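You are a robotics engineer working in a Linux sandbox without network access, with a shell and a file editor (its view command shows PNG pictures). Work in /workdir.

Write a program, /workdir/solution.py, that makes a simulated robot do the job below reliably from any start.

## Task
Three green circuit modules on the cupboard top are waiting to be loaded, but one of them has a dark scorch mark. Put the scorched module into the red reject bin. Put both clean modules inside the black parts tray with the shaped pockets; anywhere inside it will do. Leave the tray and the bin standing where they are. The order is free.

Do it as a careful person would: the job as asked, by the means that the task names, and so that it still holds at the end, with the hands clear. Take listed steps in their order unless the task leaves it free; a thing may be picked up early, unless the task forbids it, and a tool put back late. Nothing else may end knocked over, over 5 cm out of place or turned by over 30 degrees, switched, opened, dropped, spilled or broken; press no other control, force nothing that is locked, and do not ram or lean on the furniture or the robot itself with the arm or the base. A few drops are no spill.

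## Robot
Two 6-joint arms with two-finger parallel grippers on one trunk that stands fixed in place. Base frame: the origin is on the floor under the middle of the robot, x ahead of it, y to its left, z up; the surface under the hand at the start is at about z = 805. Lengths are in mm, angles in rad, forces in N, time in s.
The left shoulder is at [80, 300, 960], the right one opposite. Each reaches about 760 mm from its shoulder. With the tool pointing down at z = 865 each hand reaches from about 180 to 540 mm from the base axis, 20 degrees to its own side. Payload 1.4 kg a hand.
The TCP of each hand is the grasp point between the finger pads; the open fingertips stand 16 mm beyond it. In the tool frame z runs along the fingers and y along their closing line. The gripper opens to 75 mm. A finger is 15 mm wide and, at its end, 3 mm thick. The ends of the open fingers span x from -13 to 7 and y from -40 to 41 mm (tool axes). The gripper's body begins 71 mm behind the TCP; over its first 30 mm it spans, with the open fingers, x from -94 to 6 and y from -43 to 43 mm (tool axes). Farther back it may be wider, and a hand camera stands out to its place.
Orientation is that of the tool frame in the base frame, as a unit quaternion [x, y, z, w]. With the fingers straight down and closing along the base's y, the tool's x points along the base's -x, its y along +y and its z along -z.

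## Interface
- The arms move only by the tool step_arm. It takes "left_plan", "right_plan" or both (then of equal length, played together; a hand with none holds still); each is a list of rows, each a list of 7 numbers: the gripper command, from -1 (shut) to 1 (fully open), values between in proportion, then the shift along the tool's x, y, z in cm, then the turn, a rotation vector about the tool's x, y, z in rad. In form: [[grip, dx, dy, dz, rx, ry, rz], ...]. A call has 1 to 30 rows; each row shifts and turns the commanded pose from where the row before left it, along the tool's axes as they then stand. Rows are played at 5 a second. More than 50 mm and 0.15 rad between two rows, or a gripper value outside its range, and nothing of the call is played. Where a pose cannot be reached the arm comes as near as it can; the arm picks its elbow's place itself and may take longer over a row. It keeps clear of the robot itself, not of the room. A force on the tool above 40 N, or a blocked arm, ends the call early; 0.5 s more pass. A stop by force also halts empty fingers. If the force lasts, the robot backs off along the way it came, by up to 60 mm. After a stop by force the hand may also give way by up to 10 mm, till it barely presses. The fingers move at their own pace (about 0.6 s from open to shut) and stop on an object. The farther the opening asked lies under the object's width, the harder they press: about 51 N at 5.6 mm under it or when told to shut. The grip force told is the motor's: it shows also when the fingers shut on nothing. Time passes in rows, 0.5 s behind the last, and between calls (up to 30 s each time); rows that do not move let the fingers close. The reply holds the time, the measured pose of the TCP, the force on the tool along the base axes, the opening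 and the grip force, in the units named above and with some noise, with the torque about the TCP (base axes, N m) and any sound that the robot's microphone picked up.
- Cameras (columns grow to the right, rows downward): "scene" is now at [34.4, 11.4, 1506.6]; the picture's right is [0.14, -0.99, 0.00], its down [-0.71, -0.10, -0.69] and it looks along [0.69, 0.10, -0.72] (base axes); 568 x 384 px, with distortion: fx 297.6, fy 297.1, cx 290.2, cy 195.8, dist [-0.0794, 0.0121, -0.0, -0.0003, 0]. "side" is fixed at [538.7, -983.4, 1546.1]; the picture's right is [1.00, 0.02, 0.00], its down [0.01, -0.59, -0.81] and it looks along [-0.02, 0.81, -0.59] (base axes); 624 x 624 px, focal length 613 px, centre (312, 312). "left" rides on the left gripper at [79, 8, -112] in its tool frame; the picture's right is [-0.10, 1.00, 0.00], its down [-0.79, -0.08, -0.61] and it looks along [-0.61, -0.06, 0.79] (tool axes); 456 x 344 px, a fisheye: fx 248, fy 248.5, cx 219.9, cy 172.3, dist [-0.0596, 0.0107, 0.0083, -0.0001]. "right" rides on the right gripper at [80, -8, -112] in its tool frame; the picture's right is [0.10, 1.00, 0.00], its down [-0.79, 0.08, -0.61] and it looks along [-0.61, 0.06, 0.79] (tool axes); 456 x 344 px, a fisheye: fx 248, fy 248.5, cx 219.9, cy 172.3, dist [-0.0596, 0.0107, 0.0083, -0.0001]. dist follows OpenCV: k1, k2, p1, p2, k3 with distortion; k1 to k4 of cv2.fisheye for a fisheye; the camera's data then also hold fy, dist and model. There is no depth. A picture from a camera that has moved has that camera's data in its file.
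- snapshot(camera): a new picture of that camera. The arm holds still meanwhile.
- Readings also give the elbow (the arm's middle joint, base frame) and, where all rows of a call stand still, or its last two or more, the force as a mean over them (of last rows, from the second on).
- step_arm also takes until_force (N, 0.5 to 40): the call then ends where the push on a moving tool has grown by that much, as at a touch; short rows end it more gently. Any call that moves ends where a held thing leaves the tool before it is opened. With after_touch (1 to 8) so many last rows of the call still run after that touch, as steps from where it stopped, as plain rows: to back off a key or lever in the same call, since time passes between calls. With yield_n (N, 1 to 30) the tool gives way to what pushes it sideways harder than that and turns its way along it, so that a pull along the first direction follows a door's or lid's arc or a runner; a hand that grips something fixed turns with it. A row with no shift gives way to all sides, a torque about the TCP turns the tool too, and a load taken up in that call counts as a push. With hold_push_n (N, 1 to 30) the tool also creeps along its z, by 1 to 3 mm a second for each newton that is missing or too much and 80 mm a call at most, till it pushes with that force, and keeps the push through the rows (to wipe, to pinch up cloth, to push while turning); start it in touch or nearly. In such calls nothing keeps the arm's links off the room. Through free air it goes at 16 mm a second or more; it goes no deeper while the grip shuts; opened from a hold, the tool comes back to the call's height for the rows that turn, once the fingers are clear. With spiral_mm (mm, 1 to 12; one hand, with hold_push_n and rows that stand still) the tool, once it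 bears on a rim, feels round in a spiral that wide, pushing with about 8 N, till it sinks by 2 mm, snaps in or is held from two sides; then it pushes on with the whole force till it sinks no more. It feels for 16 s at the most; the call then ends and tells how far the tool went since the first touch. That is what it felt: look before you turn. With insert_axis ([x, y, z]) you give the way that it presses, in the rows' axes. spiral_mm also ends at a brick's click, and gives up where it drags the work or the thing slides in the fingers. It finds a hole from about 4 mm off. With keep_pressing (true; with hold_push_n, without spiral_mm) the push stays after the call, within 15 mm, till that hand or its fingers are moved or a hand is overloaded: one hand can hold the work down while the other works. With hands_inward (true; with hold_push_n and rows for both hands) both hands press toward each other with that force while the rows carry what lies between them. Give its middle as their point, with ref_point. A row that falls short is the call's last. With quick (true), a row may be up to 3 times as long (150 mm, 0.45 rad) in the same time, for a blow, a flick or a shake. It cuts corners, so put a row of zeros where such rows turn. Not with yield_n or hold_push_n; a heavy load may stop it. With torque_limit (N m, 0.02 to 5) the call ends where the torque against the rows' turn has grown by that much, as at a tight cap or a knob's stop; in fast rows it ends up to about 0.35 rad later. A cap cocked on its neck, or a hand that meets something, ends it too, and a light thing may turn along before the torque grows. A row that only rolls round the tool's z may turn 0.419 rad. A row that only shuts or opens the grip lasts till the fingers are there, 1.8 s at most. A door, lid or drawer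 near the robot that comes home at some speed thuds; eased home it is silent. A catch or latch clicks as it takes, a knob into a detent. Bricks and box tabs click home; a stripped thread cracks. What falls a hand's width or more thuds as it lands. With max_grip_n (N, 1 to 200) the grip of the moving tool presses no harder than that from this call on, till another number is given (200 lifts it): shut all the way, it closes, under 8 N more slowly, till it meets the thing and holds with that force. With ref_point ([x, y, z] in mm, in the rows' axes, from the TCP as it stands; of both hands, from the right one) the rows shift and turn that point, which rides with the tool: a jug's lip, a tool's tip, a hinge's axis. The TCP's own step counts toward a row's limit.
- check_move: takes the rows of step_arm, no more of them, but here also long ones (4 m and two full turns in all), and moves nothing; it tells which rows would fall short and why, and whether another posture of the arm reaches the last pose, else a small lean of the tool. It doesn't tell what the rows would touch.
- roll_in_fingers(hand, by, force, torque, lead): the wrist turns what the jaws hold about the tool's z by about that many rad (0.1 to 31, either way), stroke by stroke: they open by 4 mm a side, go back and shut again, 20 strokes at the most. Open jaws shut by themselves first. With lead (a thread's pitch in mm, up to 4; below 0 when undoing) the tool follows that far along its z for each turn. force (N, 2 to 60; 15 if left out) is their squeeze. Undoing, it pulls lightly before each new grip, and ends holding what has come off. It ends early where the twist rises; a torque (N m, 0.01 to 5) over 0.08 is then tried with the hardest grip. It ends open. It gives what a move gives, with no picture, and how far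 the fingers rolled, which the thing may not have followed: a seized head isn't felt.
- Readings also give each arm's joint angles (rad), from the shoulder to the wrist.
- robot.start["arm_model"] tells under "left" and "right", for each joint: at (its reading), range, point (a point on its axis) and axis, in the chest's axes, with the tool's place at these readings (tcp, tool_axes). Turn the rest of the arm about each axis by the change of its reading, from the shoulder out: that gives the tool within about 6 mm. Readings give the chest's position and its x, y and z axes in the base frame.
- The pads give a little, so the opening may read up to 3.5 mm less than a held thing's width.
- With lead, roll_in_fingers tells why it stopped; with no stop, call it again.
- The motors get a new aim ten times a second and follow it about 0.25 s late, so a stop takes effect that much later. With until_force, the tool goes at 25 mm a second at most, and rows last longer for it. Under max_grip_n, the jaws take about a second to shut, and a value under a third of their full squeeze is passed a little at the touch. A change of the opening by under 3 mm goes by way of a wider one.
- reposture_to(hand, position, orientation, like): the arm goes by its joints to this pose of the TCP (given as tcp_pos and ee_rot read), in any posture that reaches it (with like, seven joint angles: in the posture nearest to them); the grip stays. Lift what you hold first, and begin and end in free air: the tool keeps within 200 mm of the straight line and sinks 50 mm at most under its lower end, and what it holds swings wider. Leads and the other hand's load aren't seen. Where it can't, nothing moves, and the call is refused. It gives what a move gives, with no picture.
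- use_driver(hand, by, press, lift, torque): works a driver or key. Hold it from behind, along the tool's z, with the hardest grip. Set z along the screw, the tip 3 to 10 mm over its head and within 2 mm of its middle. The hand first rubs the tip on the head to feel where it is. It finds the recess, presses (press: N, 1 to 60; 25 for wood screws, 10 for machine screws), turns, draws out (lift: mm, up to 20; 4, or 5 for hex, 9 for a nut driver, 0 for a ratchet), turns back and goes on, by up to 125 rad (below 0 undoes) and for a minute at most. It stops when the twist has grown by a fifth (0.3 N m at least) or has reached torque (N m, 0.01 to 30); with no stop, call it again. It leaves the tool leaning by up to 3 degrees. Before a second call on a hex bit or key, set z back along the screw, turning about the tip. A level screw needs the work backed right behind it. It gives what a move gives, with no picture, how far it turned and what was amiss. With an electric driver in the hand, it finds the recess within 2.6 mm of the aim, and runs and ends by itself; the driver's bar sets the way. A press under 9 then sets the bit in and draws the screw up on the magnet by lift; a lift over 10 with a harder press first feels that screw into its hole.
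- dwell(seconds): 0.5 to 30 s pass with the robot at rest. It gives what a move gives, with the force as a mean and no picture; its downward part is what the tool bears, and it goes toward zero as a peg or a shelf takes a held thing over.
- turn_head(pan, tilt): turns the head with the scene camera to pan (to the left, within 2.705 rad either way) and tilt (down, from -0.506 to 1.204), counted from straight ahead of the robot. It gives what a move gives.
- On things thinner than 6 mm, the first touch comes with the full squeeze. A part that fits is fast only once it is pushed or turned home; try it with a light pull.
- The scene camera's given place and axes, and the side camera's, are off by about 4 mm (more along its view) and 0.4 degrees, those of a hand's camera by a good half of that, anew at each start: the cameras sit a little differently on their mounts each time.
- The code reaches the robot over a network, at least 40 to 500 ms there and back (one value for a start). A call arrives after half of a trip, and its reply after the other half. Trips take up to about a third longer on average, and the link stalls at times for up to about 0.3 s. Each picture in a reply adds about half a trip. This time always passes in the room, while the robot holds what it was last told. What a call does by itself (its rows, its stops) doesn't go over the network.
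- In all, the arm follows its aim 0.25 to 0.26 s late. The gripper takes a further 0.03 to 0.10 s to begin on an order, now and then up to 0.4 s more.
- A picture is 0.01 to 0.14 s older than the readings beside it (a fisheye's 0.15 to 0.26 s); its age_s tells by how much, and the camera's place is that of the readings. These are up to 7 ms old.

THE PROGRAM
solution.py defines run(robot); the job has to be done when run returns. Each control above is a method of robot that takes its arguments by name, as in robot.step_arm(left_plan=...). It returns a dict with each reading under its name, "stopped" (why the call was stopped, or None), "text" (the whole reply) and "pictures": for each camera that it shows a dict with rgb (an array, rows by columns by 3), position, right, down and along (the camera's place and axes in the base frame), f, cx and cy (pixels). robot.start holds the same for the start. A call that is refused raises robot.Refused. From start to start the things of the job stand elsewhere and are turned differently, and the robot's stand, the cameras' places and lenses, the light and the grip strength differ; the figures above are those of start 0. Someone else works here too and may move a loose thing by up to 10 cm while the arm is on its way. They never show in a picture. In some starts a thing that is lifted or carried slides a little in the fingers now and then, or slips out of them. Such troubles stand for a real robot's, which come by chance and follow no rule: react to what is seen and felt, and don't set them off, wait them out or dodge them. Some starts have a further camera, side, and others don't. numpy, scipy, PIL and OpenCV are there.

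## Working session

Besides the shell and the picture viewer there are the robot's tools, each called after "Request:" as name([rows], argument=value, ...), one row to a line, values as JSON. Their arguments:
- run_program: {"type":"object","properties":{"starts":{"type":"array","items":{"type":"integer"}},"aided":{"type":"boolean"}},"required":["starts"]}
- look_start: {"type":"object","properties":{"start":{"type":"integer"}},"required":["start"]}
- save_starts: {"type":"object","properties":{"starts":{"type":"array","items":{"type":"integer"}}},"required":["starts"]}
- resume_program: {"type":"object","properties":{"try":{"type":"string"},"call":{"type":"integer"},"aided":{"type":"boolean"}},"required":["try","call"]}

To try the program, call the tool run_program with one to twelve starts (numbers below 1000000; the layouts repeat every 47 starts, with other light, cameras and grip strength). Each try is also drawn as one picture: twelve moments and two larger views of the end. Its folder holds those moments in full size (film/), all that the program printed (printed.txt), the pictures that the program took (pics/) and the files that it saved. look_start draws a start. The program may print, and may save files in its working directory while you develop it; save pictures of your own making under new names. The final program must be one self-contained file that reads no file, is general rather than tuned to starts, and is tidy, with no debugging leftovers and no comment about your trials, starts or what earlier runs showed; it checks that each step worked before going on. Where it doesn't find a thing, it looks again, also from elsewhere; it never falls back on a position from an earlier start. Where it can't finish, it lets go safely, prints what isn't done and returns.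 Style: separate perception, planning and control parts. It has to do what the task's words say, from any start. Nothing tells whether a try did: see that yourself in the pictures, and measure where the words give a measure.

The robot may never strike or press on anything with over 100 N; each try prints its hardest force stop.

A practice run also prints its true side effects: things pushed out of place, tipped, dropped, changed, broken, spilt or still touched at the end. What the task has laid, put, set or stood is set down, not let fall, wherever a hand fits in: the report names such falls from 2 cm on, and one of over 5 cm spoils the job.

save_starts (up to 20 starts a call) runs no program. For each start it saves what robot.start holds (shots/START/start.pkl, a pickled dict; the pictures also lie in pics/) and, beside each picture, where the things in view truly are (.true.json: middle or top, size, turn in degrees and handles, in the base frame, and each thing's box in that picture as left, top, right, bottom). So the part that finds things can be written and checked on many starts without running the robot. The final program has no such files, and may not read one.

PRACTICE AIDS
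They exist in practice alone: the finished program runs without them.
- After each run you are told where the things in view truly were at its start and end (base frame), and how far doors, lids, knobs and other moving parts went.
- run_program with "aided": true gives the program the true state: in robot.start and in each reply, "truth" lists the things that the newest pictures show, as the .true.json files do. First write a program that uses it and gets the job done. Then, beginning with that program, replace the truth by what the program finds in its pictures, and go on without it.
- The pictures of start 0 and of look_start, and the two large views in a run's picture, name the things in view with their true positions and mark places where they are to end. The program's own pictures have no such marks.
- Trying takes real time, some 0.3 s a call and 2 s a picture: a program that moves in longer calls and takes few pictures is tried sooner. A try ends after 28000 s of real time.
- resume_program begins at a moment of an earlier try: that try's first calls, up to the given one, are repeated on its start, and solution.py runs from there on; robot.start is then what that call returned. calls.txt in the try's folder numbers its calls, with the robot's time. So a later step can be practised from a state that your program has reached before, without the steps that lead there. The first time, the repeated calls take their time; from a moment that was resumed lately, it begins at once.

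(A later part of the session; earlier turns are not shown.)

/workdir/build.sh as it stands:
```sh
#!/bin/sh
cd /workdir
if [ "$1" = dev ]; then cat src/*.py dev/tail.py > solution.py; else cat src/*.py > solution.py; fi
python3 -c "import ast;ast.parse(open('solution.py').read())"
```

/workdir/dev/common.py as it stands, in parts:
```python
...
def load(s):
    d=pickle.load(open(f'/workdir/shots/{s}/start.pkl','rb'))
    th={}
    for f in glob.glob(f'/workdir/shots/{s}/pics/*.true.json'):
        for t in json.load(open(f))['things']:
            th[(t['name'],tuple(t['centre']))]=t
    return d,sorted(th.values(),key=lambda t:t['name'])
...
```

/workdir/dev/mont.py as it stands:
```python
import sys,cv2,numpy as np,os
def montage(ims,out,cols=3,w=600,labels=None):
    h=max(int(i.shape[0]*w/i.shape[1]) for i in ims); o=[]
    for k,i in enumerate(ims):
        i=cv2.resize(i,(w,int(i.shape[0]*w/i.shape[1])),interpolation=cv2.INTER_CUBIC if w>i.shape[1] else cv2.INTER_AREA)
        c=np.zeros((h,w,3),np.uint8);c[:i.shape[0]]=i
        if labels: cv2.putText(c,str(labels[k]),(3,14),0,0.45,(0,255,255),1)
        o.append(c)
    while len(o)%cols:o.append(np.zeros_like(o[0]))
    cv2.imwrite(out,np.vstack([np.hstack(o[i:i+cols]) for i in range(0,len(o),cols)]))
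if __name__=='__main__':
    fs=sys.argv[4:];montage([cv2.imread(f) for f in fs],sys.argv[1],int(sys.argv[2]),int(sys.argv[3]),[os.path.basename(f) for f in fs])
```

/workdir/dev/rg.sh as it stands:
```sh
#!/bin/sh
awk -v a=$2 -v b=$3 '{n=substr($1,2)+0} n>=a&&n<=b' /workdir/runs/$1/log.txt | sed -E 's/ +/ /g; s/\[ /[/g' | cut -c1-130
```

Request:
run_program(starts=[46,470,474,478,482,486,490,494,498,502,509,515])

```text
start 46: the program ran to its end; ended at 324 s after 180 calls; force stops 0; side effects: none; picture: runs/064_start46/film.png
truly, at the start (base frame, mm): scorched control module middle [425.0, -233.0, 820.0], turned -24.0 degrees; red reject bin middle [665.0, -244.0, 867.0], turned 145.0 degrees; control module middle [328.0, -40.0, 820.0], turned -176.0 degrees; high parts tray middle [464.0, 276.0, 847.0], turned 91.0 degrees; control module middle [620.0, -25.0, 820.0], turned -97.0 degrees
truly, at the end (base frame, mm): scorched control module middle [639.0, -259.0, 824.0], turned -35.0 degrees; red reject bin middle [665.0, -244.0, 867.0], turned 145.0 degrees; control module middle [397.0, 209.0, 886.0], turned 141.0 degrees; high parts tray middle [464.0, 276.0, 847.0], turned 91.0 degrees; control module middle [420.0, 356.0, 886.0], turned -122.0 degrees
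Looking again: the module is not where it was seen.
All three modules are sorted.

start 470: the program ran to its end; ended at 365 s after 221 calls; force stops 0; side effects: none; picture: runs/064_start470/film.png
truly, at the start (base frame, mm): scorched control module middle [416.0, -345.0, 820.0], turned -84.0 degrees; red reject bin middle [698.0, -438.0, 867.0], turned -21.0 degrees; control module middle [496.0, -138.0, 820.0], turned 25.0 degrees; high parts tray middle [620.0, 211.0, 847.0], turned -173.0 degrees; control module middle [696.0, -121.0, 820.0], turned 50.0 degrees
truly, at the end (base frame, mm): scorched control module middle [685.0, -476.0, 824.0], turned 157.0 degrees; red reject bin middle [698.0, -438.0, 867.0], turned -21.0 degrees; control module middle [562.0, 164.0, 886.0], turned 139.0 degrees; high parts tray middle [620.0, 211.0, 847.0], turned -173.0 degrees; control module middle [620.0, 315.0, 886.0], turned 52.0 degrees
All three modules are sorted.

start 474: the program ran to its end; ended at 459 s after 310 calls; force stops 0; side effects: none; picture: runs/064_start474/film.png
truly, at the start (base frame, mm): scorched control module middle [446.0, -392.0, 820.0], turned -137.0 degrees; red reject bin middle [802.0, -375.0, 867.0], turned 25.0 degrees; control module middle [468.0, -227.0, 820.0], turned -122.0 degrees; high parts tray middle [609.0, 213.0, 847.0], turned -97.0 degrees; control module middle [684.0, -138.0, 820.0], turned 118.0 degrees
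truly, at the end (base frame, mm): scorched control module middle [808.0, -398.0, 824.0], turned -72.0 degrees; red reject bin middle [803.0, -375.0, 867.0], turned 25.0 degrees; control module middle [533.0, 155.0, 886.0], turned 122.0 degrees; high parts tray middle [609.0, 213.0, 847.0], turned -97.0 degrees; control module middle [629.0, 286.0, 886.0], turned 126.0 degrees
truly, parts that move: right stock cupboard door turns from 0 (shut) to 88 (open) degrees: 0 at the start, 0 to 0 on the way, 0 at the end
Looking again: the module is not in the fingers as it should be.
All three modules are sorted.

start 478: the program ran to its end; ended at 281 s after 154 calls; force stops 0; side effects: none; picture: runs/064_start478/film.png
truly, at the start (base frame, mm): scorched control module middle [457.0, -308.0, 820.0], turned 66.0 degrees; red reject bin middle [761.0, -318.0, 867.0], turned -3.0 degrees; control module middle [408.0, -10.0, 820.0], turned 172.0 degrees; high parts tray middle [567.0, 316.0, 847.0], turned 82.0 degrees; control module middle [718.0, -27.0, 820.0], turned 87.0 degrees
truly, at the end (base frame, mm): scorched control module middle [751.0, -321.0, 824.0], turned 170.0 degrees; red reject bin middle [761.0, -318.0, 867.0], turned -3.0 degrees; control module middle [504.0, 397.0, 886.0], turned 132.0 degrees; high parts tray middle [567.0, 316.0, 847.0], turned 82.0 degrees; control module middle [514.0, 243.0, 886.0], turned -139.0 degrees
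truly, parts that move: right stock cupboard door turns from 0 (shut) to 88 (open) degrees: 0 at the start, 0 to 0 on the way, 0 at the end
Looking again: the module is not where it was seen.
All three modules are sorted.

start 482: the program ran to its end; ended at 263 s after 148 calls; force stops 0; side effects: none; picture: runs/064_start482/film.png
truly, at the start (base frame, mm): scorched control module middle [383.0, -136.0, 820.0], turned 93.0 degrees; red reject bin middle [695.0, -226.0, 867.0], turned -168.0 degrees; control module middle [456.0, 39.0, 820.0], turned 147.0 degrees; high parts tray middle [595.0, 413.0, 847.0], turned 40.0 degrees; control module middle [693.0, -1.0, 820.0], turned -165.0 degrees
truly, at the end (base frame, mm): scorched control module middle [674.0, -206.0, 824.0], turned -177.0 degrees; red reject bin middle [695.0, -226.0, 867.0], turned -168.0 degrees; control module middle [529.0, 442.0, 885.0], turned 165.0 degrees; high parts tray middle [595.0, 413.0, 847.0], turned 40.0 degrees; control module middle [657.0, 356.0, 886.0], turned -178.0 degrees
All three modules are sorted.

start 486: the program ran to its end; ended at 350 s after 226 calls; force stops 0; side effects: none; picture: runs/064_start486/film.png
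truly, at the start (base frame, mm): scorched control module middle [382.0, -316.0, 820.0], turned 73.0 degrees; red reject bin middle [636.0, -318.0, 867.0], turned 23.0 degrees; control module middle [386.0, -183.0, 820.0], turned 178.0 degrees; high parts tray middle [545.0, 297.0, 847.0], turned -67.0 degrees; control module middle [646.0, -111.0, 820.0], turned 77.0 degrees
truly, at the end (base frame, mm): scorched control module middle [625.0, -285.0, 824.0], turned -161.0 degrees; red reject bin middle [636.0, -318.0, 867.0], turned 23.0 degrees; control module middle [487.0, 228.0, 886.0], turned 157.0 degrees; high parts tray middle [545.0, 297.0, 847.0], turned -67.0 degrees; control module middle [560.0, 389.0, 886.0], turned 78.0 degrees
truly, parts that move: right stock cupboard door turns from 0 (shut) to 88 (open) degrees: 0 at the start, 0 to 0 on the way, 0 at the end
Looking again: the module is not where it was seen.
All three modules are sorted.

start 490: the program ran to its end; ended at 421 s after 270 calls; force stops 2, the hardest at 40 N; side effects: none; picture: runs/064_start490/film.png
truly, at the start (base frame, mm): scorched control module middle [463.0, -404.0, 820.0], turned 157.0 degrees; red reject bin middle [646.0, -470.0, 867.0], turned -161.0 degrees; control module middle [453.0, -208.0, 820.0], turned 126.0 degrees; high parts tray middle [606.0, 215.0, 847.0], turned 46.0 degrees; control module middle [620.0, -224.0, 820.0], turned 38.0 degrees
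truly, at the end (base frame, mm): scorched control module middle [630.0, -456.0, 824.0], turned -163.0 degrees; red reject bin middle [643.0, -471.0, 867.0], turned -161.0 degrees; control module middle [622.0, 303.0, 886.0], turned 2.0 degrees; high parts tray middle [606.0, 215.0, 847.0], turned 46.0 degrees; control module middle [583.0, 103.0, 886.0], turned 45.0 degrees
Looking again: the module is out of reach for this grasp.
Looking again: the right arm stopped: stopped in row 2 (right hand): the force on the tool passed its limit at 40 N (the readings are from after the stop); the commanded pose is now the measured one.
Looking again: the right arm stopped: stopped in row 2 (right hand): the force on the tool passed its limit at 40 N (the readings are from after the stop); the commanded pose is now the measured one.
All three modules are sorted.

start 494: the program ran to its end; ended at 253 s after 171 calls; force stops 0; side effects: none; picture: runs/064_start494/film.png
truly, at the start (base frame, mm): scorched control module middle [381.0, -380.0, 820.0], turned -66.0 degrees; red reject bin middle [613.0, -379.0, 867.0], turned 127.0 degrees; control module middle [312.0, -177.0, 820.0], turned 170.0 degrees; high parts tray middle [526.0, 211.0, 847.0], turned -7.0 degrees; control module middle [464.0, -154.0, 820.0], turned -76.0 degrees
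truly, at the end (base frame, mm): scorched control module middle [596.0, -397.0, 824.0], turned -52.0 degrees; red reject bin middle [614.0, -379.0, 867.0], turned 127.0 degrees; control module middle [442.0, 142.0, 886.0], turned 126.0 degrees; high parts tray middle [526.0, 211.0, 847.0], turned -7.0 degrees; control module middle [492.0, 281.0, 886.0], turned 42.0 degrees
truly, parts that move: right stock cupboard door turns from 0 (shut) to 88 (open) degrees: 0 at the start, 0 to 0 on the way, 0 at the end
All three modules are sorted.

start 498: the program ran to its end; ended at 288 s after 171 calls; force stops 0; side effects: none; picture: runs/064_start498/film.png
truly, at the start (base frame, mm): scorched control module middle [434.0, -322.0, 820.0], turned -47.0 degrees; red reject bin middle [677.0, -400.0, 867.0], turned 65.0 degrees; control module middle [359.0, -93.0, 820.0], turned -176.0 degrees; high parts tray middle [506.0, 261.0, 847.0], turned -20.0 degrees; control module middle [633.0, -99.0, 820.0], turned 9.0 degrees
truly, at the end (base frame, mm): scorched control module middle [674.0, -394.0, 824.0], turned -20.0 degrees; red reject bin middle [677.0, -400.0, 867.0], turned 65.0 degrees; control module middle [416.0, 209.0, 886.0], turned -152.0 degrees; high parts tray middle [506.0, 261.0, 847.0], turned -20.0 degrees; control module middle [489.0, 335.0, 886.0], turned 24.0 degrees
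truly, parts that move: right stock cupboard door turns from 0 (shut) to 88 (open) degrees: 0 at the start, 0 to 0 on the way, 0 at the end
Looking again: the module is not where it was seen.
All three modules are sorted.

start 502: the program ran to its end; ended at 266 s after 132 calls; force stops 0; side effects: none; picture: runs/064_start502/film.png
truly, at the start (base frame, mm): scorched control module middle [391.0, -97.0, 820.0], turned 120.0 degrees; red reject bin middle [702.0, -40.0, 867.0], turned 92.0 degrees; control module middle [397.0, 156.0, 820.0], turned -2.0 degrees; high parts tray middle [538.0, 469.0, 847.0], turned -9.0 degrees; control module middle [655.0, 149.0, 820.0], turned 174.0 degrees
truly, at the end (base frame, mm): scorched control module middle [689.0, -45.0, 824.0], turned -112.0 degrees; red reject bin middle [702.0, -40.0, 867.0], turned 92.0 degrees; control module middle [488.0, 537.0, 886.0], turned 38.0 degrees; high parts tray middle [538.0, 469.0, 847.0], turned -9.0 degrees; control module middle [542.0, 386.0, 886.0], turned -142.0 degrees
truly, parts that move: middle stock cupboard door turns from 0 (shut) to 88 (open) degrees: 0 at the start, 0 to 0 on the way, 0 at the end
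Looking again: the module is not where it was seen.
All three modules are sorted.

start 509: the program ran to its end; ended at 402 s after 255 calls; force stops 0; side effects: none; picture: runs/064_start509/film.png
truly, at the start (base frame, mm): scorched control module middle [560.0, -160.0, 820.0], turned -126.0 degrees; red reject bin middle [815.0, -226.0, 867.0], turned 173.0 degrees; control module middle [539.0, 7.0, 820.0], turned -110.0 degrees; high parts tray middle [667.0, 418.0, 847.0], turned 19.0 degrees; control module middle [746.0, 55.0, 820.0], turned -94.0 degrees
truly, at the end (base frame, mm): scorched control module middle [810.0, -259.0, 824.0], turned -85.0 degrees; red reject bin middle [816.0, -226.0, 867.0], turned 173.0 degrees; control module middle [569.0, 462.0, 886.0], turned 168.0 degrees; high parts tray middle [667.0, 418.0, 847.0], turned 19.0 degrees; control module middle [631.0, 339.0, 886.0], turned 64.0 degrees
All three modules are sorted.

start 515: the program ran to its end; ended at 419 s after 252 calls; force stops 1, the hardest at 40 N; side effects: none; picture: runs/064_start515/film.png
truly, at the start (base frame, mm): scorched control module middle [426.0, -207.0, 820.0], turned 89.0 degrees; red reject bin middle [784.0, -318.0, 867.0], turned -180.0 degrees; control module middle [442.0, -90.0, 820.0], turned 105.0 degrees; high parts tray middle [559.0, 273.0, 847.0], turned 61.0 degrees; control module middle [639.0, -85.0, 820.0], turned 79.0 degrees
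truly, at the end (base frame, mm): scorched control module middle [801.0, -289.0, 824.0], turned -90.0 degrees; red reject bin middle [801.0, -318.0, 867.0], turned 179.0 degrees; control module middle [511.0, 357.0, 886.0], turned 110.0 degrees; high parts tray middle [559.0, 273.0, 847.0], turned 61.0 degrees; control module middle [522.0, 224.0, 886.0], turned 102.0 degrees
truly, parts that move: right stock cupboard door turns from 0 (shut) to 88 (open) degrees: 0 at the start, 0 to 0 on the way, 0 at the end
Looking again: the right arm stopped: stopped in row 4 (right hand): the force on the tool passed its limit at 40 N (the readings are from after the stop); the commanded pose is now the measured one.
Looking again: the module is not where it was seen.
All three modules are sorted.
```

View /workdir/runs/064_start515/film.png

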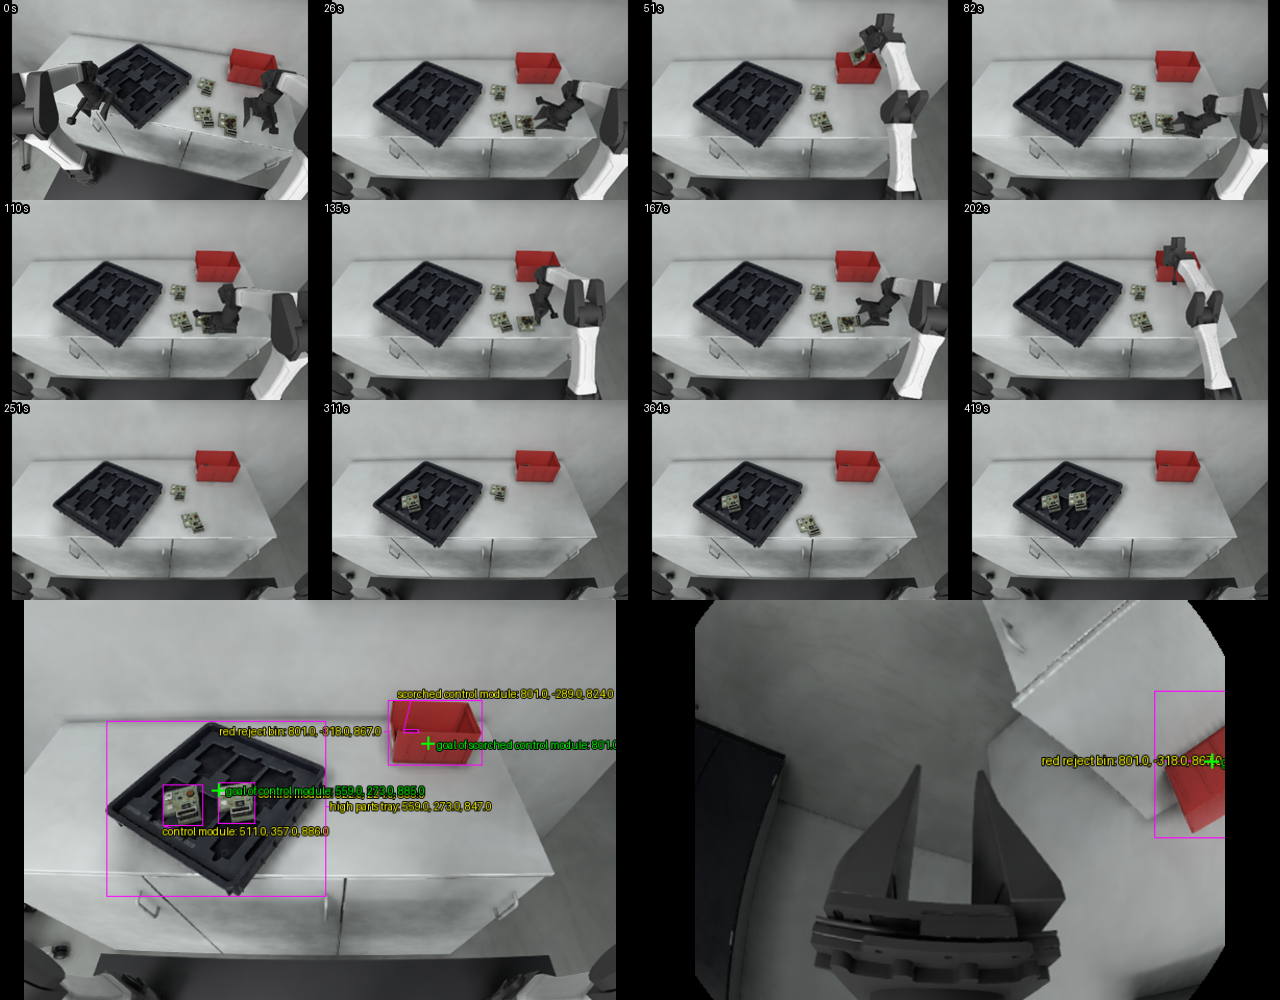

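View /workdir/runs/064_start490/film.png

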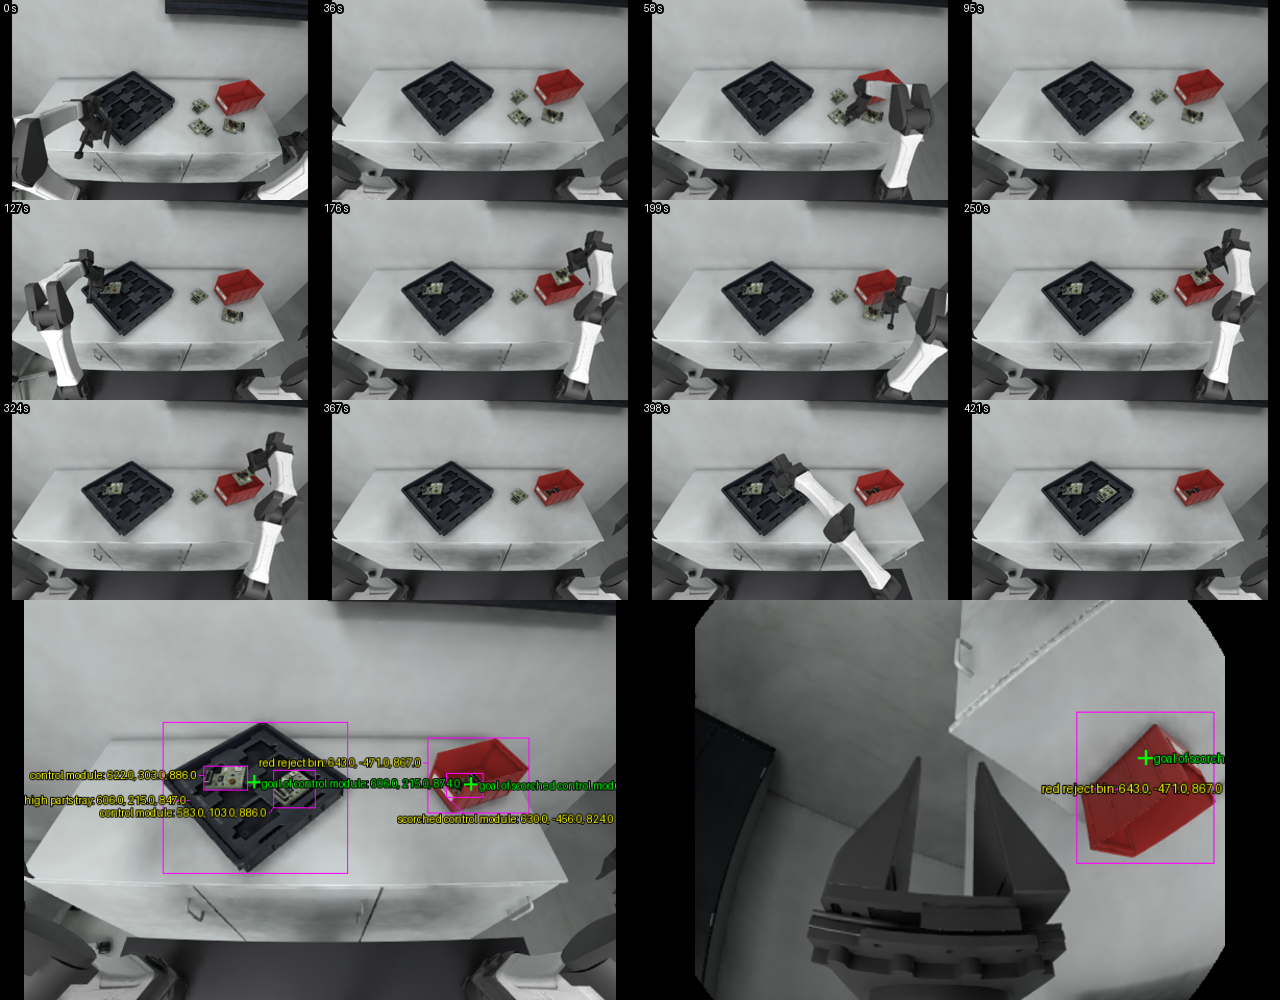

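```bash
cd /workdir && awk '$2>168 && $2<200' runs/064_start490/calls.txt | tr '\n' ';'; echo; awk '$2>243 && $2<272' runs/064_start490/calls.txt | tr '\n' ';'; echo; awk '$2>46 && $2<76' runs/064_start515/calls.txt | tr '\n' ';'; ./build.sh dev
```

```text
104 168.8 s step_arm;105 169.8 s step_arm;106 170.8 s dwell;107 170.9 s snapshot;108 176.3 s step_arm;109 177.4 s turn_head;110 177.5 s snapshot;111 178.7 s dwell;112 178.8 s snapshot;113 179.1 s snapshot;114 181.8 s step_arm;115 182.8 s step_arm;116 184.4 s step_arm;117 185.9 s step_arm;118 187.3 s step_arm;119 188.7 s step_arm;120 189.6 s step_arm;121 190.5 s step_arm;122 197.0 s step_arm;123 198.0 s step_arm;124 199.0 s step_arm;
153 244.7 s step_arm;154 245.8 s turn_head;155 245.8 s snapshot;156 247.1 s dwell;157 247.2 s snapshot;158 249.0 s step_arm;159 250.1 s turn_head;160 250.2 s snapshot;161 251.5 s dwell;162 251.6 s snapshot;163 251.8 s snapshot;164 254.1 s step_arm;165 255.1 s step_arm;166 256.5 s step_arm;167 258.0 s step_arm;168 259.6 s step_arm;169 261.0 s step_arm;170 262.4 s step_arm;171 263.8 s step_arm;172 264.8 s step_arm;173 266.3 s step_arm;174 267.3 s step_arm;
26 50.6 s step_arm;27 51.8 s turn_head;28 52.0 s snapshot;29 53.4 s dwell;30 53.6 s snapshot;31 54.0 s snapshot;32 57.2 s step_arm;33 58.7 s step_arm;34 60.2 s step_arm;35 61.7 s step_arm;36 63.7 s step_arm;37 64.8 s step_arm;38 71.5 s step_arm;39 73.5 s step_arm;40 75.0 s step_arm;
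```

Request:
run_program(starts=[490,515], aided=true)

```text
start 490: the program ran to its end; ended at 519 s after 346 calls; force stops 3, the hardest at 40 N; side effects: none; picture: runs/065_start490/film.png
truly, at the start (base frame, mm): scorched control module middle [463.0, -404.0, 820.0], turned 157.0 degrees; red reject bin middle [646.0, -470.0, 867.0], turned -161.0 degrees; control module middle [453.0, -208.0, 820.0], turned 126.0 degrees; high parts tray middle [606.0, 215.0, 847.0], turned 46.0 degrees; control module middle [620.0, -224.0, 820.0], turned 38.0 degrees
truly, at the end (base frame, mm): scorched control module middle [623.0, -451.0, 824.0], turned -161.0 degrees; red reject bin middle [643.0, -470.0, 867.0], turned -161.0 degrees; control module middle [621.0, 303.0, 886.0], turned 1.0 degrees; high parts tray middle [606.0, 215.0, 847.0], turned 46.0 degrees; control module middle [615.0, 111.0, 886.0], turned 61.0 degrees
Looking again: the module is out of reach for this grasp.
Looking again: the module is not where it was seen.
Looking again: the right arm stopped: stopped in row 2 (right hand): the force on the tool passed its limit at 40 N (the readings are from after the stop); the commanded pose is now the measured one.
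Looking again: the right arm stopped: stopped in row 4 (right hand): the force on the tool passed its limit at 40 N (the readings are from after the stop); the commanded pose is now the measured one.
Looking again: the right arm stopped: stopped in row 4 (right hand): the force on the tool passed its limit at 40 N (the readings are from after the stop); the commanded pose is now the measured one.
All three modules are sorted.

start 515: the program ran to its end; ended at 264 s after 171 calls; force stops 0; side effects: none; picture: runs/065_start515/film.png
truly, at the start (base frame, mm): scorched control module middle [426.0, -207.0, 820.0], turned 89.0 degrees; red reject bin middle [784.0, -318.0, 867.0], turned -180.0 degrees; control module middle [442.0, -90.0, 820.0], turned 105.0 degrees; high parts tray middle [559.0, 273.0, 847.0], turned 61.0 degrees; control module middle [639.0, -85.0, 820.0], turned 79.0 degrees
truly, at the end (base frame, mm): scorched control module middle [737.0, -291.0, 824.0], turned -170.0 degrees; red reject bin middle [756.0, -312.0, 867.0], turned -171.0 degrees; control module middle [512.0, 347.0, 886.0], turned 103.0 degrees; high parts tray middle [559.0, 273.0, 847.0], turned 61.0 degrees; control module middle [534.0, 197.0, 886.0], turned -165.0 degrees
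truly, parts that move: right stock cupboard door turns from 0 (shut) to 88 (open) degrees: 0 at the start, 0 to 0 on the way, 0 at the end
All three modules are sorted.
```

```bash
cd /workdir && ./build.sh; for n in $(grep "TROUBLE in follow" runs/065_start490/log.txt | sed -E 's/^\[([0-9]+)\].*/\1/' | head -2); do sh dev/rg.sh 065_start490 $((n-9)) $((n+1)) | grep -v "in lower\|in transfer" | cut -c1-90; echo; done; n=$(grep -m1 "SAG" runs/065_start515/log.txt | sed -E 's/^\[([0-9]+)\].*/\1/'); sh dev/rg.sh 065_start515 $n $((n+18))
```

```text
[92] move 2 [632. -465.1 1059.5] lag [-0.9 -0.1 10.6] F [-10.5, 2.1, -5.3] w 15.8
[93] move 4 [630.8 -465.3 1016.4] lag [-5.3 0.9 -4.8] F [-22.0, 6.1, -11.3] w 15.8
[94] move 4 [636.3 -466.9 983.8] lag [-3.9 0.3 -10.7] F [4.9, -1.8, -0.2] w 15.8
[95] move 4 [639.5 -467.2 953.1] lag [-3.5 0.5 -15. ] F [10.4, -4.6, -0.2] w 15.8
[96] move 4 [640.3 -468.2 938.6] lag [-4.3 -0. -2.8] F [-29.4, 7.6, -10.4] w 15.8
[97] move 4 [646.1 -468.3 919.9] lag [-1. 0.2 3.9] F [-11.1, 2.5, -2.9] w 15.8
[98] move 4 [645.4 -468.8 886.2] lag [-2.8 0.4 -4.5] F [7.8, -1.3, 0.5] w 15.8
[99] move 2 [646.8 -469. 881.2] lag [-2.7 0.6 2.7] F [-6.3, 1.9, -1.1] w 15.8
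[100] move 2 [648.4 -470. 871.7] lag [-0.1 -0.5 7.2] F [-17.8, 4.4, -0.9] w 15.8
[101] TROUBLE in follow the right arm stopped: stopped in row 2 (right hand): the force on
[102] move 2 [652.9 -461.5 866.6] lag [3.8 -1.4 10.8] F [10.6, -4.1, 3.6] w 15.8

[146] fingers m0.82 [0. -0.1 -0.1 0. 0.1 -0. ]
[146] hold slid 0.20734334776099317 w 15.6
[148] SAG m0.83 s0.80 [-8.4 -1. -4.3] [-0.7 2. -0.3]
[149] move 1 [633. -465.3 1052.5] lag [-0.1 -2.2 3.9] F [-8.3, 1.1, -4.4] w 15.6
[150] move 4 [635.1 -465.5 1017.8] lag [-2.8 -1.8 -5.8] F [-1.7, 0.2, -0.8] w 15.6
[151] move 4 [639.2 -466.2 999.7] lag [-1.6 -2.4 4.5] F [-10.3, 1.5, -3.8] w 15.6
[152] move 4 [640.3 -466.1 965.8] lag [-3.5 -2. -3.2] F [0.7, -0.5, 0.3] w 15.6
[153] move 4 [642.1 -466.2 937.3] lag [-3.7 -1.8 -4.6] F [-18.2, 4.6, -7.7] w 15.6
[154] move 4 [639.8 -465.6 899.8] lag [-8.8 -0.5 -16.6] F [-33.1, 9.3, -12.4] w 15.6
[155] TROUBLE in follow the right arm stopped: stopped in row 4 (right hand): the force on
[156] move 2 [643.2 -459.9 867.7] lag [2.8 -1.2 4.5] F [8.8, -3.0, -0.4] w 15.6

[34] SAG m0.78 s0.62 [-23.2 -3.3 -26.1] [-3. 6.7 -1.8]
[35] move 4 [736.1 -322.2 1043.5] lag [1.1 -1.3 -6.7] F [-19.5, -1.8, -9.4] w 15.4
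[36] move 4 [735.8 -322.6 1019. ] lag [-4.7 -1.7 -10.5] F [-29.4, -2.1, -12.2] w 15.4
[37] move 4 [739.8 -321.7 1001.2] lag [-4.4 -1.3 -5. ] F [-11.5, -1.3, -3.3] w 15.4
[38] move 4 [737.6 -322.3 970.1] lag [-9.3 -2. -13. ] F [-13.9, -0.9, -4.4] w 15.4
[39] move 4 [739.8 -321.4 944.6] lag [-9.2 -1.5 -14.5] F [6.4, 0.1, 1.0] w 15.4
[40] move 2 [741.3 -321. 939.1] lag [-9.4 -1. -8.6] F [-5.1, -0.5, 0.1] w 15.4
[41] move 2 [742.3 -322.9 926.3] lag [-9.8 -2.7 -10.3] F [7.7, 0.8, 1.7] w 15.4
[42] move 2 [747.4 -321.4 924.3] lag [-5.9 -2. -1.1] F [9.5, 0.6, 5.6] w 15.4
[43] move 2 [747.9 -321.6 923.3] lag [-6.3 -2.3 9. ] F [-11.5, -0.9, 1.0] w 15.4
[45] lower over -4.4254904791818035 pred [747.9 -300.2 870.1] yaw -152 tilt 74 low 804 true ([718.0, -286.0, 874.0], -130.0, 62, [
[46] move 6 [749.8 -321.9 922.8] lag [-4.5 -2.7 8.6] F [2.2, 0.1, 2.7] w 16.2
[47] move 2 [747.4 -321.5 911. ] lag [-6.9 -2.2 -3.2] F [-9.2, -1.7, -1.5] w 28.7
[48] move 3 [723.5 -321.8 911.9] lag [-9.7 -2.1 -16.3] F [14.7, 0.7, 2.4] w 28.7
[49] move 10 [716.4 -322.9 1100.2] lag [-1.1 -1.9 -11. ] F [6.3, -0.2, 2.2] w 28.7
[50] move 27 [695.4 -366.8 1014.5] lag [-3.3 -2. -4.3] F [1.6, 0.2, 1.5] w 74.6
[52] INBIN True True
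```

```bash
cd /workdir && cat > dev/probe.py <<'E'
def run(robot):
    s=robot.start
    t=[t for t in robot.snapshot(camera='right')['truth'] if 'scorched' in t['name']][0]
    print(s['right_tcp_pos'],s['right_ee_rot'],s['right_joint angles'],t['tilt'],t['foot_top_z'])
E
cp dev/probe.py solution.py
```

```text
(no output)
```

Request:
resume_program(try="065_start515", call=37, aided=true)

```text
start 515: the program ran to its end; ended at 64 s after 1 calls; force stops 0; side effects: mod is still touched; picture: runs/066_start515/film.png
truly, at the start (base frame, mm): scorched control module middle [426.0, -207.0, 820.0], turned 89.0 degrees; red reject bin middle [784.0, -318.0, 867.0], turned -180.0 degrees; control module middle [442.0, -90.0, 820.0], turned 105.0 degrees; high parts tray middle [559.0, 273.0, 847.0], turned 61.0 degrees; control module middle [639.0, -85.0, 820.0], turned 79.0 degrees
truly, at the end (base frame, mm): scorched control module middle [707.0, -287.0, 942.0], turned -126.0 degrees; red reject bin middle [756.0, -312.0, 867.0], turned -171.0 degrees; control module middle [442.0, -90.0, 820.0], turned 105.0 degrees; high parts tray middle [559.0, 273.0, 847.0], turned 61.0 degrees; control module middle [639.0, -85.0, 820.0], turned 79.0 degrees
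truly, parts that move: right stock cupboard door turns from 0 (shut) to 88 (open) degrees: 0 at the start, 0 to 0 on the way, 0 at the end
[728.0, -304.4, 1026.9] [-0.198, 0.842, -0.188, 0.466] [0.073, 1.021, 0.0, 0.466, 0.613, 1.766, -0.501] 65 [870.0, 1002.0]
```

Request:
resume_program(try="065_start515", call=39, aided=true)

```text
start 515: the program ran to its end; ended at 68 s after 1 calls; force stops 0; side effects: mod is still touched; picture: runs/067_start515/film.png
truly, at the start (base frame, mm): scorched control module middle [426.0, -207.0, 820.0], turned 89.0 degrees; red reject bin middle [784.0, -318.0, 867.0], turned -180.0 degrees; control module middle [442.0, -90.0, 820.0], turned 105.0 degrees; high parts tray middle [559.0, 273.0, 847.0], turned 61.0 degrees; control module middle [639.0, -85.0, 820.0], turned 79.0 degrees
truly, at the end (base frame, mm): scorched control module middle [709.0, -287.0, 892.0], turned -130.0 degrees; red reject bin middle [756.0, -312.0, 867.0], turned -171.0 degrees; control module middle [442.0, -90.0, 820.0], turned 105.0 degrees; high parts tray middle [559.0, 273.0, 847.0], turned 61.0 degrees; control module middle [639.0, -85.0, 820.0], turned 79.0 degrees
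[729.9, -304.1, 970.4] [-0.207, 0.859, -0.182, 0.431] [0.073, 1.073, 0.0, 0.541, 0.569, 1.766, -0.501] 62 [827.0, 957.0]
```

Request:
resume_program(try="065_start515", call=43, aided=true)

```text
start 515: the program ran to its end; ended at 72 s after 1 calls; force stops 0; side effects: mod is still touched; picture: runs/068_start515/film.png
truly, at the start (base frame, mm): scorched control module middle [426.0, -207.0, 820.0], turned 89.0 degrees; red reject bin middle [784.0, -318.0, 867.0], turned -180.0 degrees; control module middle [442.0, -90.0, 820.0], turned 105.0 degrees; high parts tray middle [559.0, 273.0, 847.0], turned 61.0 degrees; control module middle [639.0, -85.0, 820.0], turned 79.0 degrees
truly, at the end (base frame, mm): scorched control module middle [718.0, -286.0, 874.0], turned -130.0 degrees; red reject bin middle [756.0, -312.0, 867.0], turned -171.0 degrees; control module middle [442.0, -90.0, 820.0], turned 105.0 degrees; high parts tray middle [559.0, 273.0, 847.0], turned 61.0 degrees; control module middle [639.0, -85.0, 820.0], turned 79.0 degrees
[738.1, -304.3, 949.1] [-0.205, 0.858, -0.183, 0.435] [0.072, 1.107, 0.0, 0.567, 0.499, 1.766, -0.501] 62 [809.0, 939.0]
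```

```bash
cd /workdir && ./build.sh; python3 dev/mont.py view/m515.png 3 456 $(for r in 066 067 068; do ls runs/${r}_start515/pics/*right.png | tail -1; done)
```

```text
(no output)
```

```bash
cd /workdir && sh dev/rg.sh 065_start515 25 34; grep -m1 SURVEY runs/065_start515/log.txt; grep "sight shift" runs/065_start515/log.txt | head -3; cp dev/probe.py solution.py; python3 - <<'E'
import pickle,glob,numpy as np
for r in ('065_start515','063_start280','063_start327'):
    p,tool,held,w,tr,_=pickle.load(open(glob.glob(f'/workdir/runs/{r}/sag*.pkl')[0],'rb'))
    P=tool@held;print(r,(P@[0,0,15,1]).round(),np.degrees(np.arccos(P[2,2])).round(),[(t['centre'],t['yaw'],t['tilt'],t['foot_top_z']) for t in tr])
E
```

```text
[26] fingers m0.84 [1. -0.9 0.1 -0.3 -0.9 -0.6]
[26] hold slid 1.7525380131574018 w 15.4
[28] move 33 [754.1 -319. 1056.9] lag [-1.4 0.2 -4.9] F [8.4, 0.0, 2.1] w 15.4
[32] fingers m0.64 [0.3 -0.6 1.1 -0.1 0.8 0.1]
[32] hold slid 1.3276785803910727 w 15.4
[34] SAG m0.78 s0.62 [-23.2 -3.3 -26.1] [-3. 6.7 -1.8]
[8] SURVEY bin [ 791.  -317.2  805.  -179.6] tray [569.6 273.8 805.   60.1]
[11] sight shift [11.2  6.8 -0.3] skew [ 6.2 -1.6  4.4]
[14] sight shift [ 7.8  8.3 -3. ] skew [ 5.3 -0.9  4. ]
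[19] sight shift [ 7.8  8.5 -2.2] skew [ 5.5 -0.9  4.1]
065_start515 [ 7.600e+02 -2.980e+02  1.002e+03  1.000e+00] 81.0 [([739.0, -306.0, 974.0], -114.0, 74, [909.0, 1040.0])]
063_start280 [ 7.520e+02 -2.990e+02  1.008e+03  1.000e+00] 81.0 [([738.0, -306.0, 975.0], -114.0, 74, [909.0, 1040.0])]
063_start327 [ 7.390e+02 -3.000e+02  1.047e+03  1.000e+00] 84.0 [([727.0, -305.0, 1019.0], -106.0, 77, [953.0, 1085.0])]
```

Request:
resume_program(try="065_start515", call=35, aided=true)

```text
start 515: the program ran to its end; ended at 61 s after 1 calls; force stops 0; side effects: mod is still touched; picture: runs/069_start515/film.png
truly, at the start (base frame, mm): scorched control module middle [426.0, -207.0, 820.0], turned 89.0 degrees; red reject bin middle [784.0, -318.0, 867.0], turned -180.0 degrees; control module middle [442.0, -90.0, 820.0], turned 105.0 degrees; high parts tray middle [559.0, 273.0, 847.0], turned 61.0 degrees; control module middle [639.0, -85.0, 820.0], turned 79.0 degrees
truly, at the end (base frame, mm): scorched control module middle [707.0, -288.0, 974.0], turned -123.0 degrees; red reject bin middle [764.0, -313.0, 867.0], turned -174.0 degrees; control module middle [442.0, -90.0, 820.0], turned 105.0 degrees; high parts tray middle [559.0, 273.0, 847.0], turned 61.0 degrees; control module middle [639.0, -85.0, 820.0], turned 79.0 degrees
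truly, parts that move: right stock cupboard door turns from 0 (shut) to 88 (open) degrees: 0 at the start, 0 to 0 on the way, 0 at the end
[723.1, -305.0, 1068.8] [-0.191, 0.826, -0.196, 0.493] [0.075, 0.962, 0.0, 0.457, 0.613, 1.773, -0.506] 69 [908.0, 1041.0]
```

```bash
cd /workdir && ./build.sh
```

```text
(no output)
```

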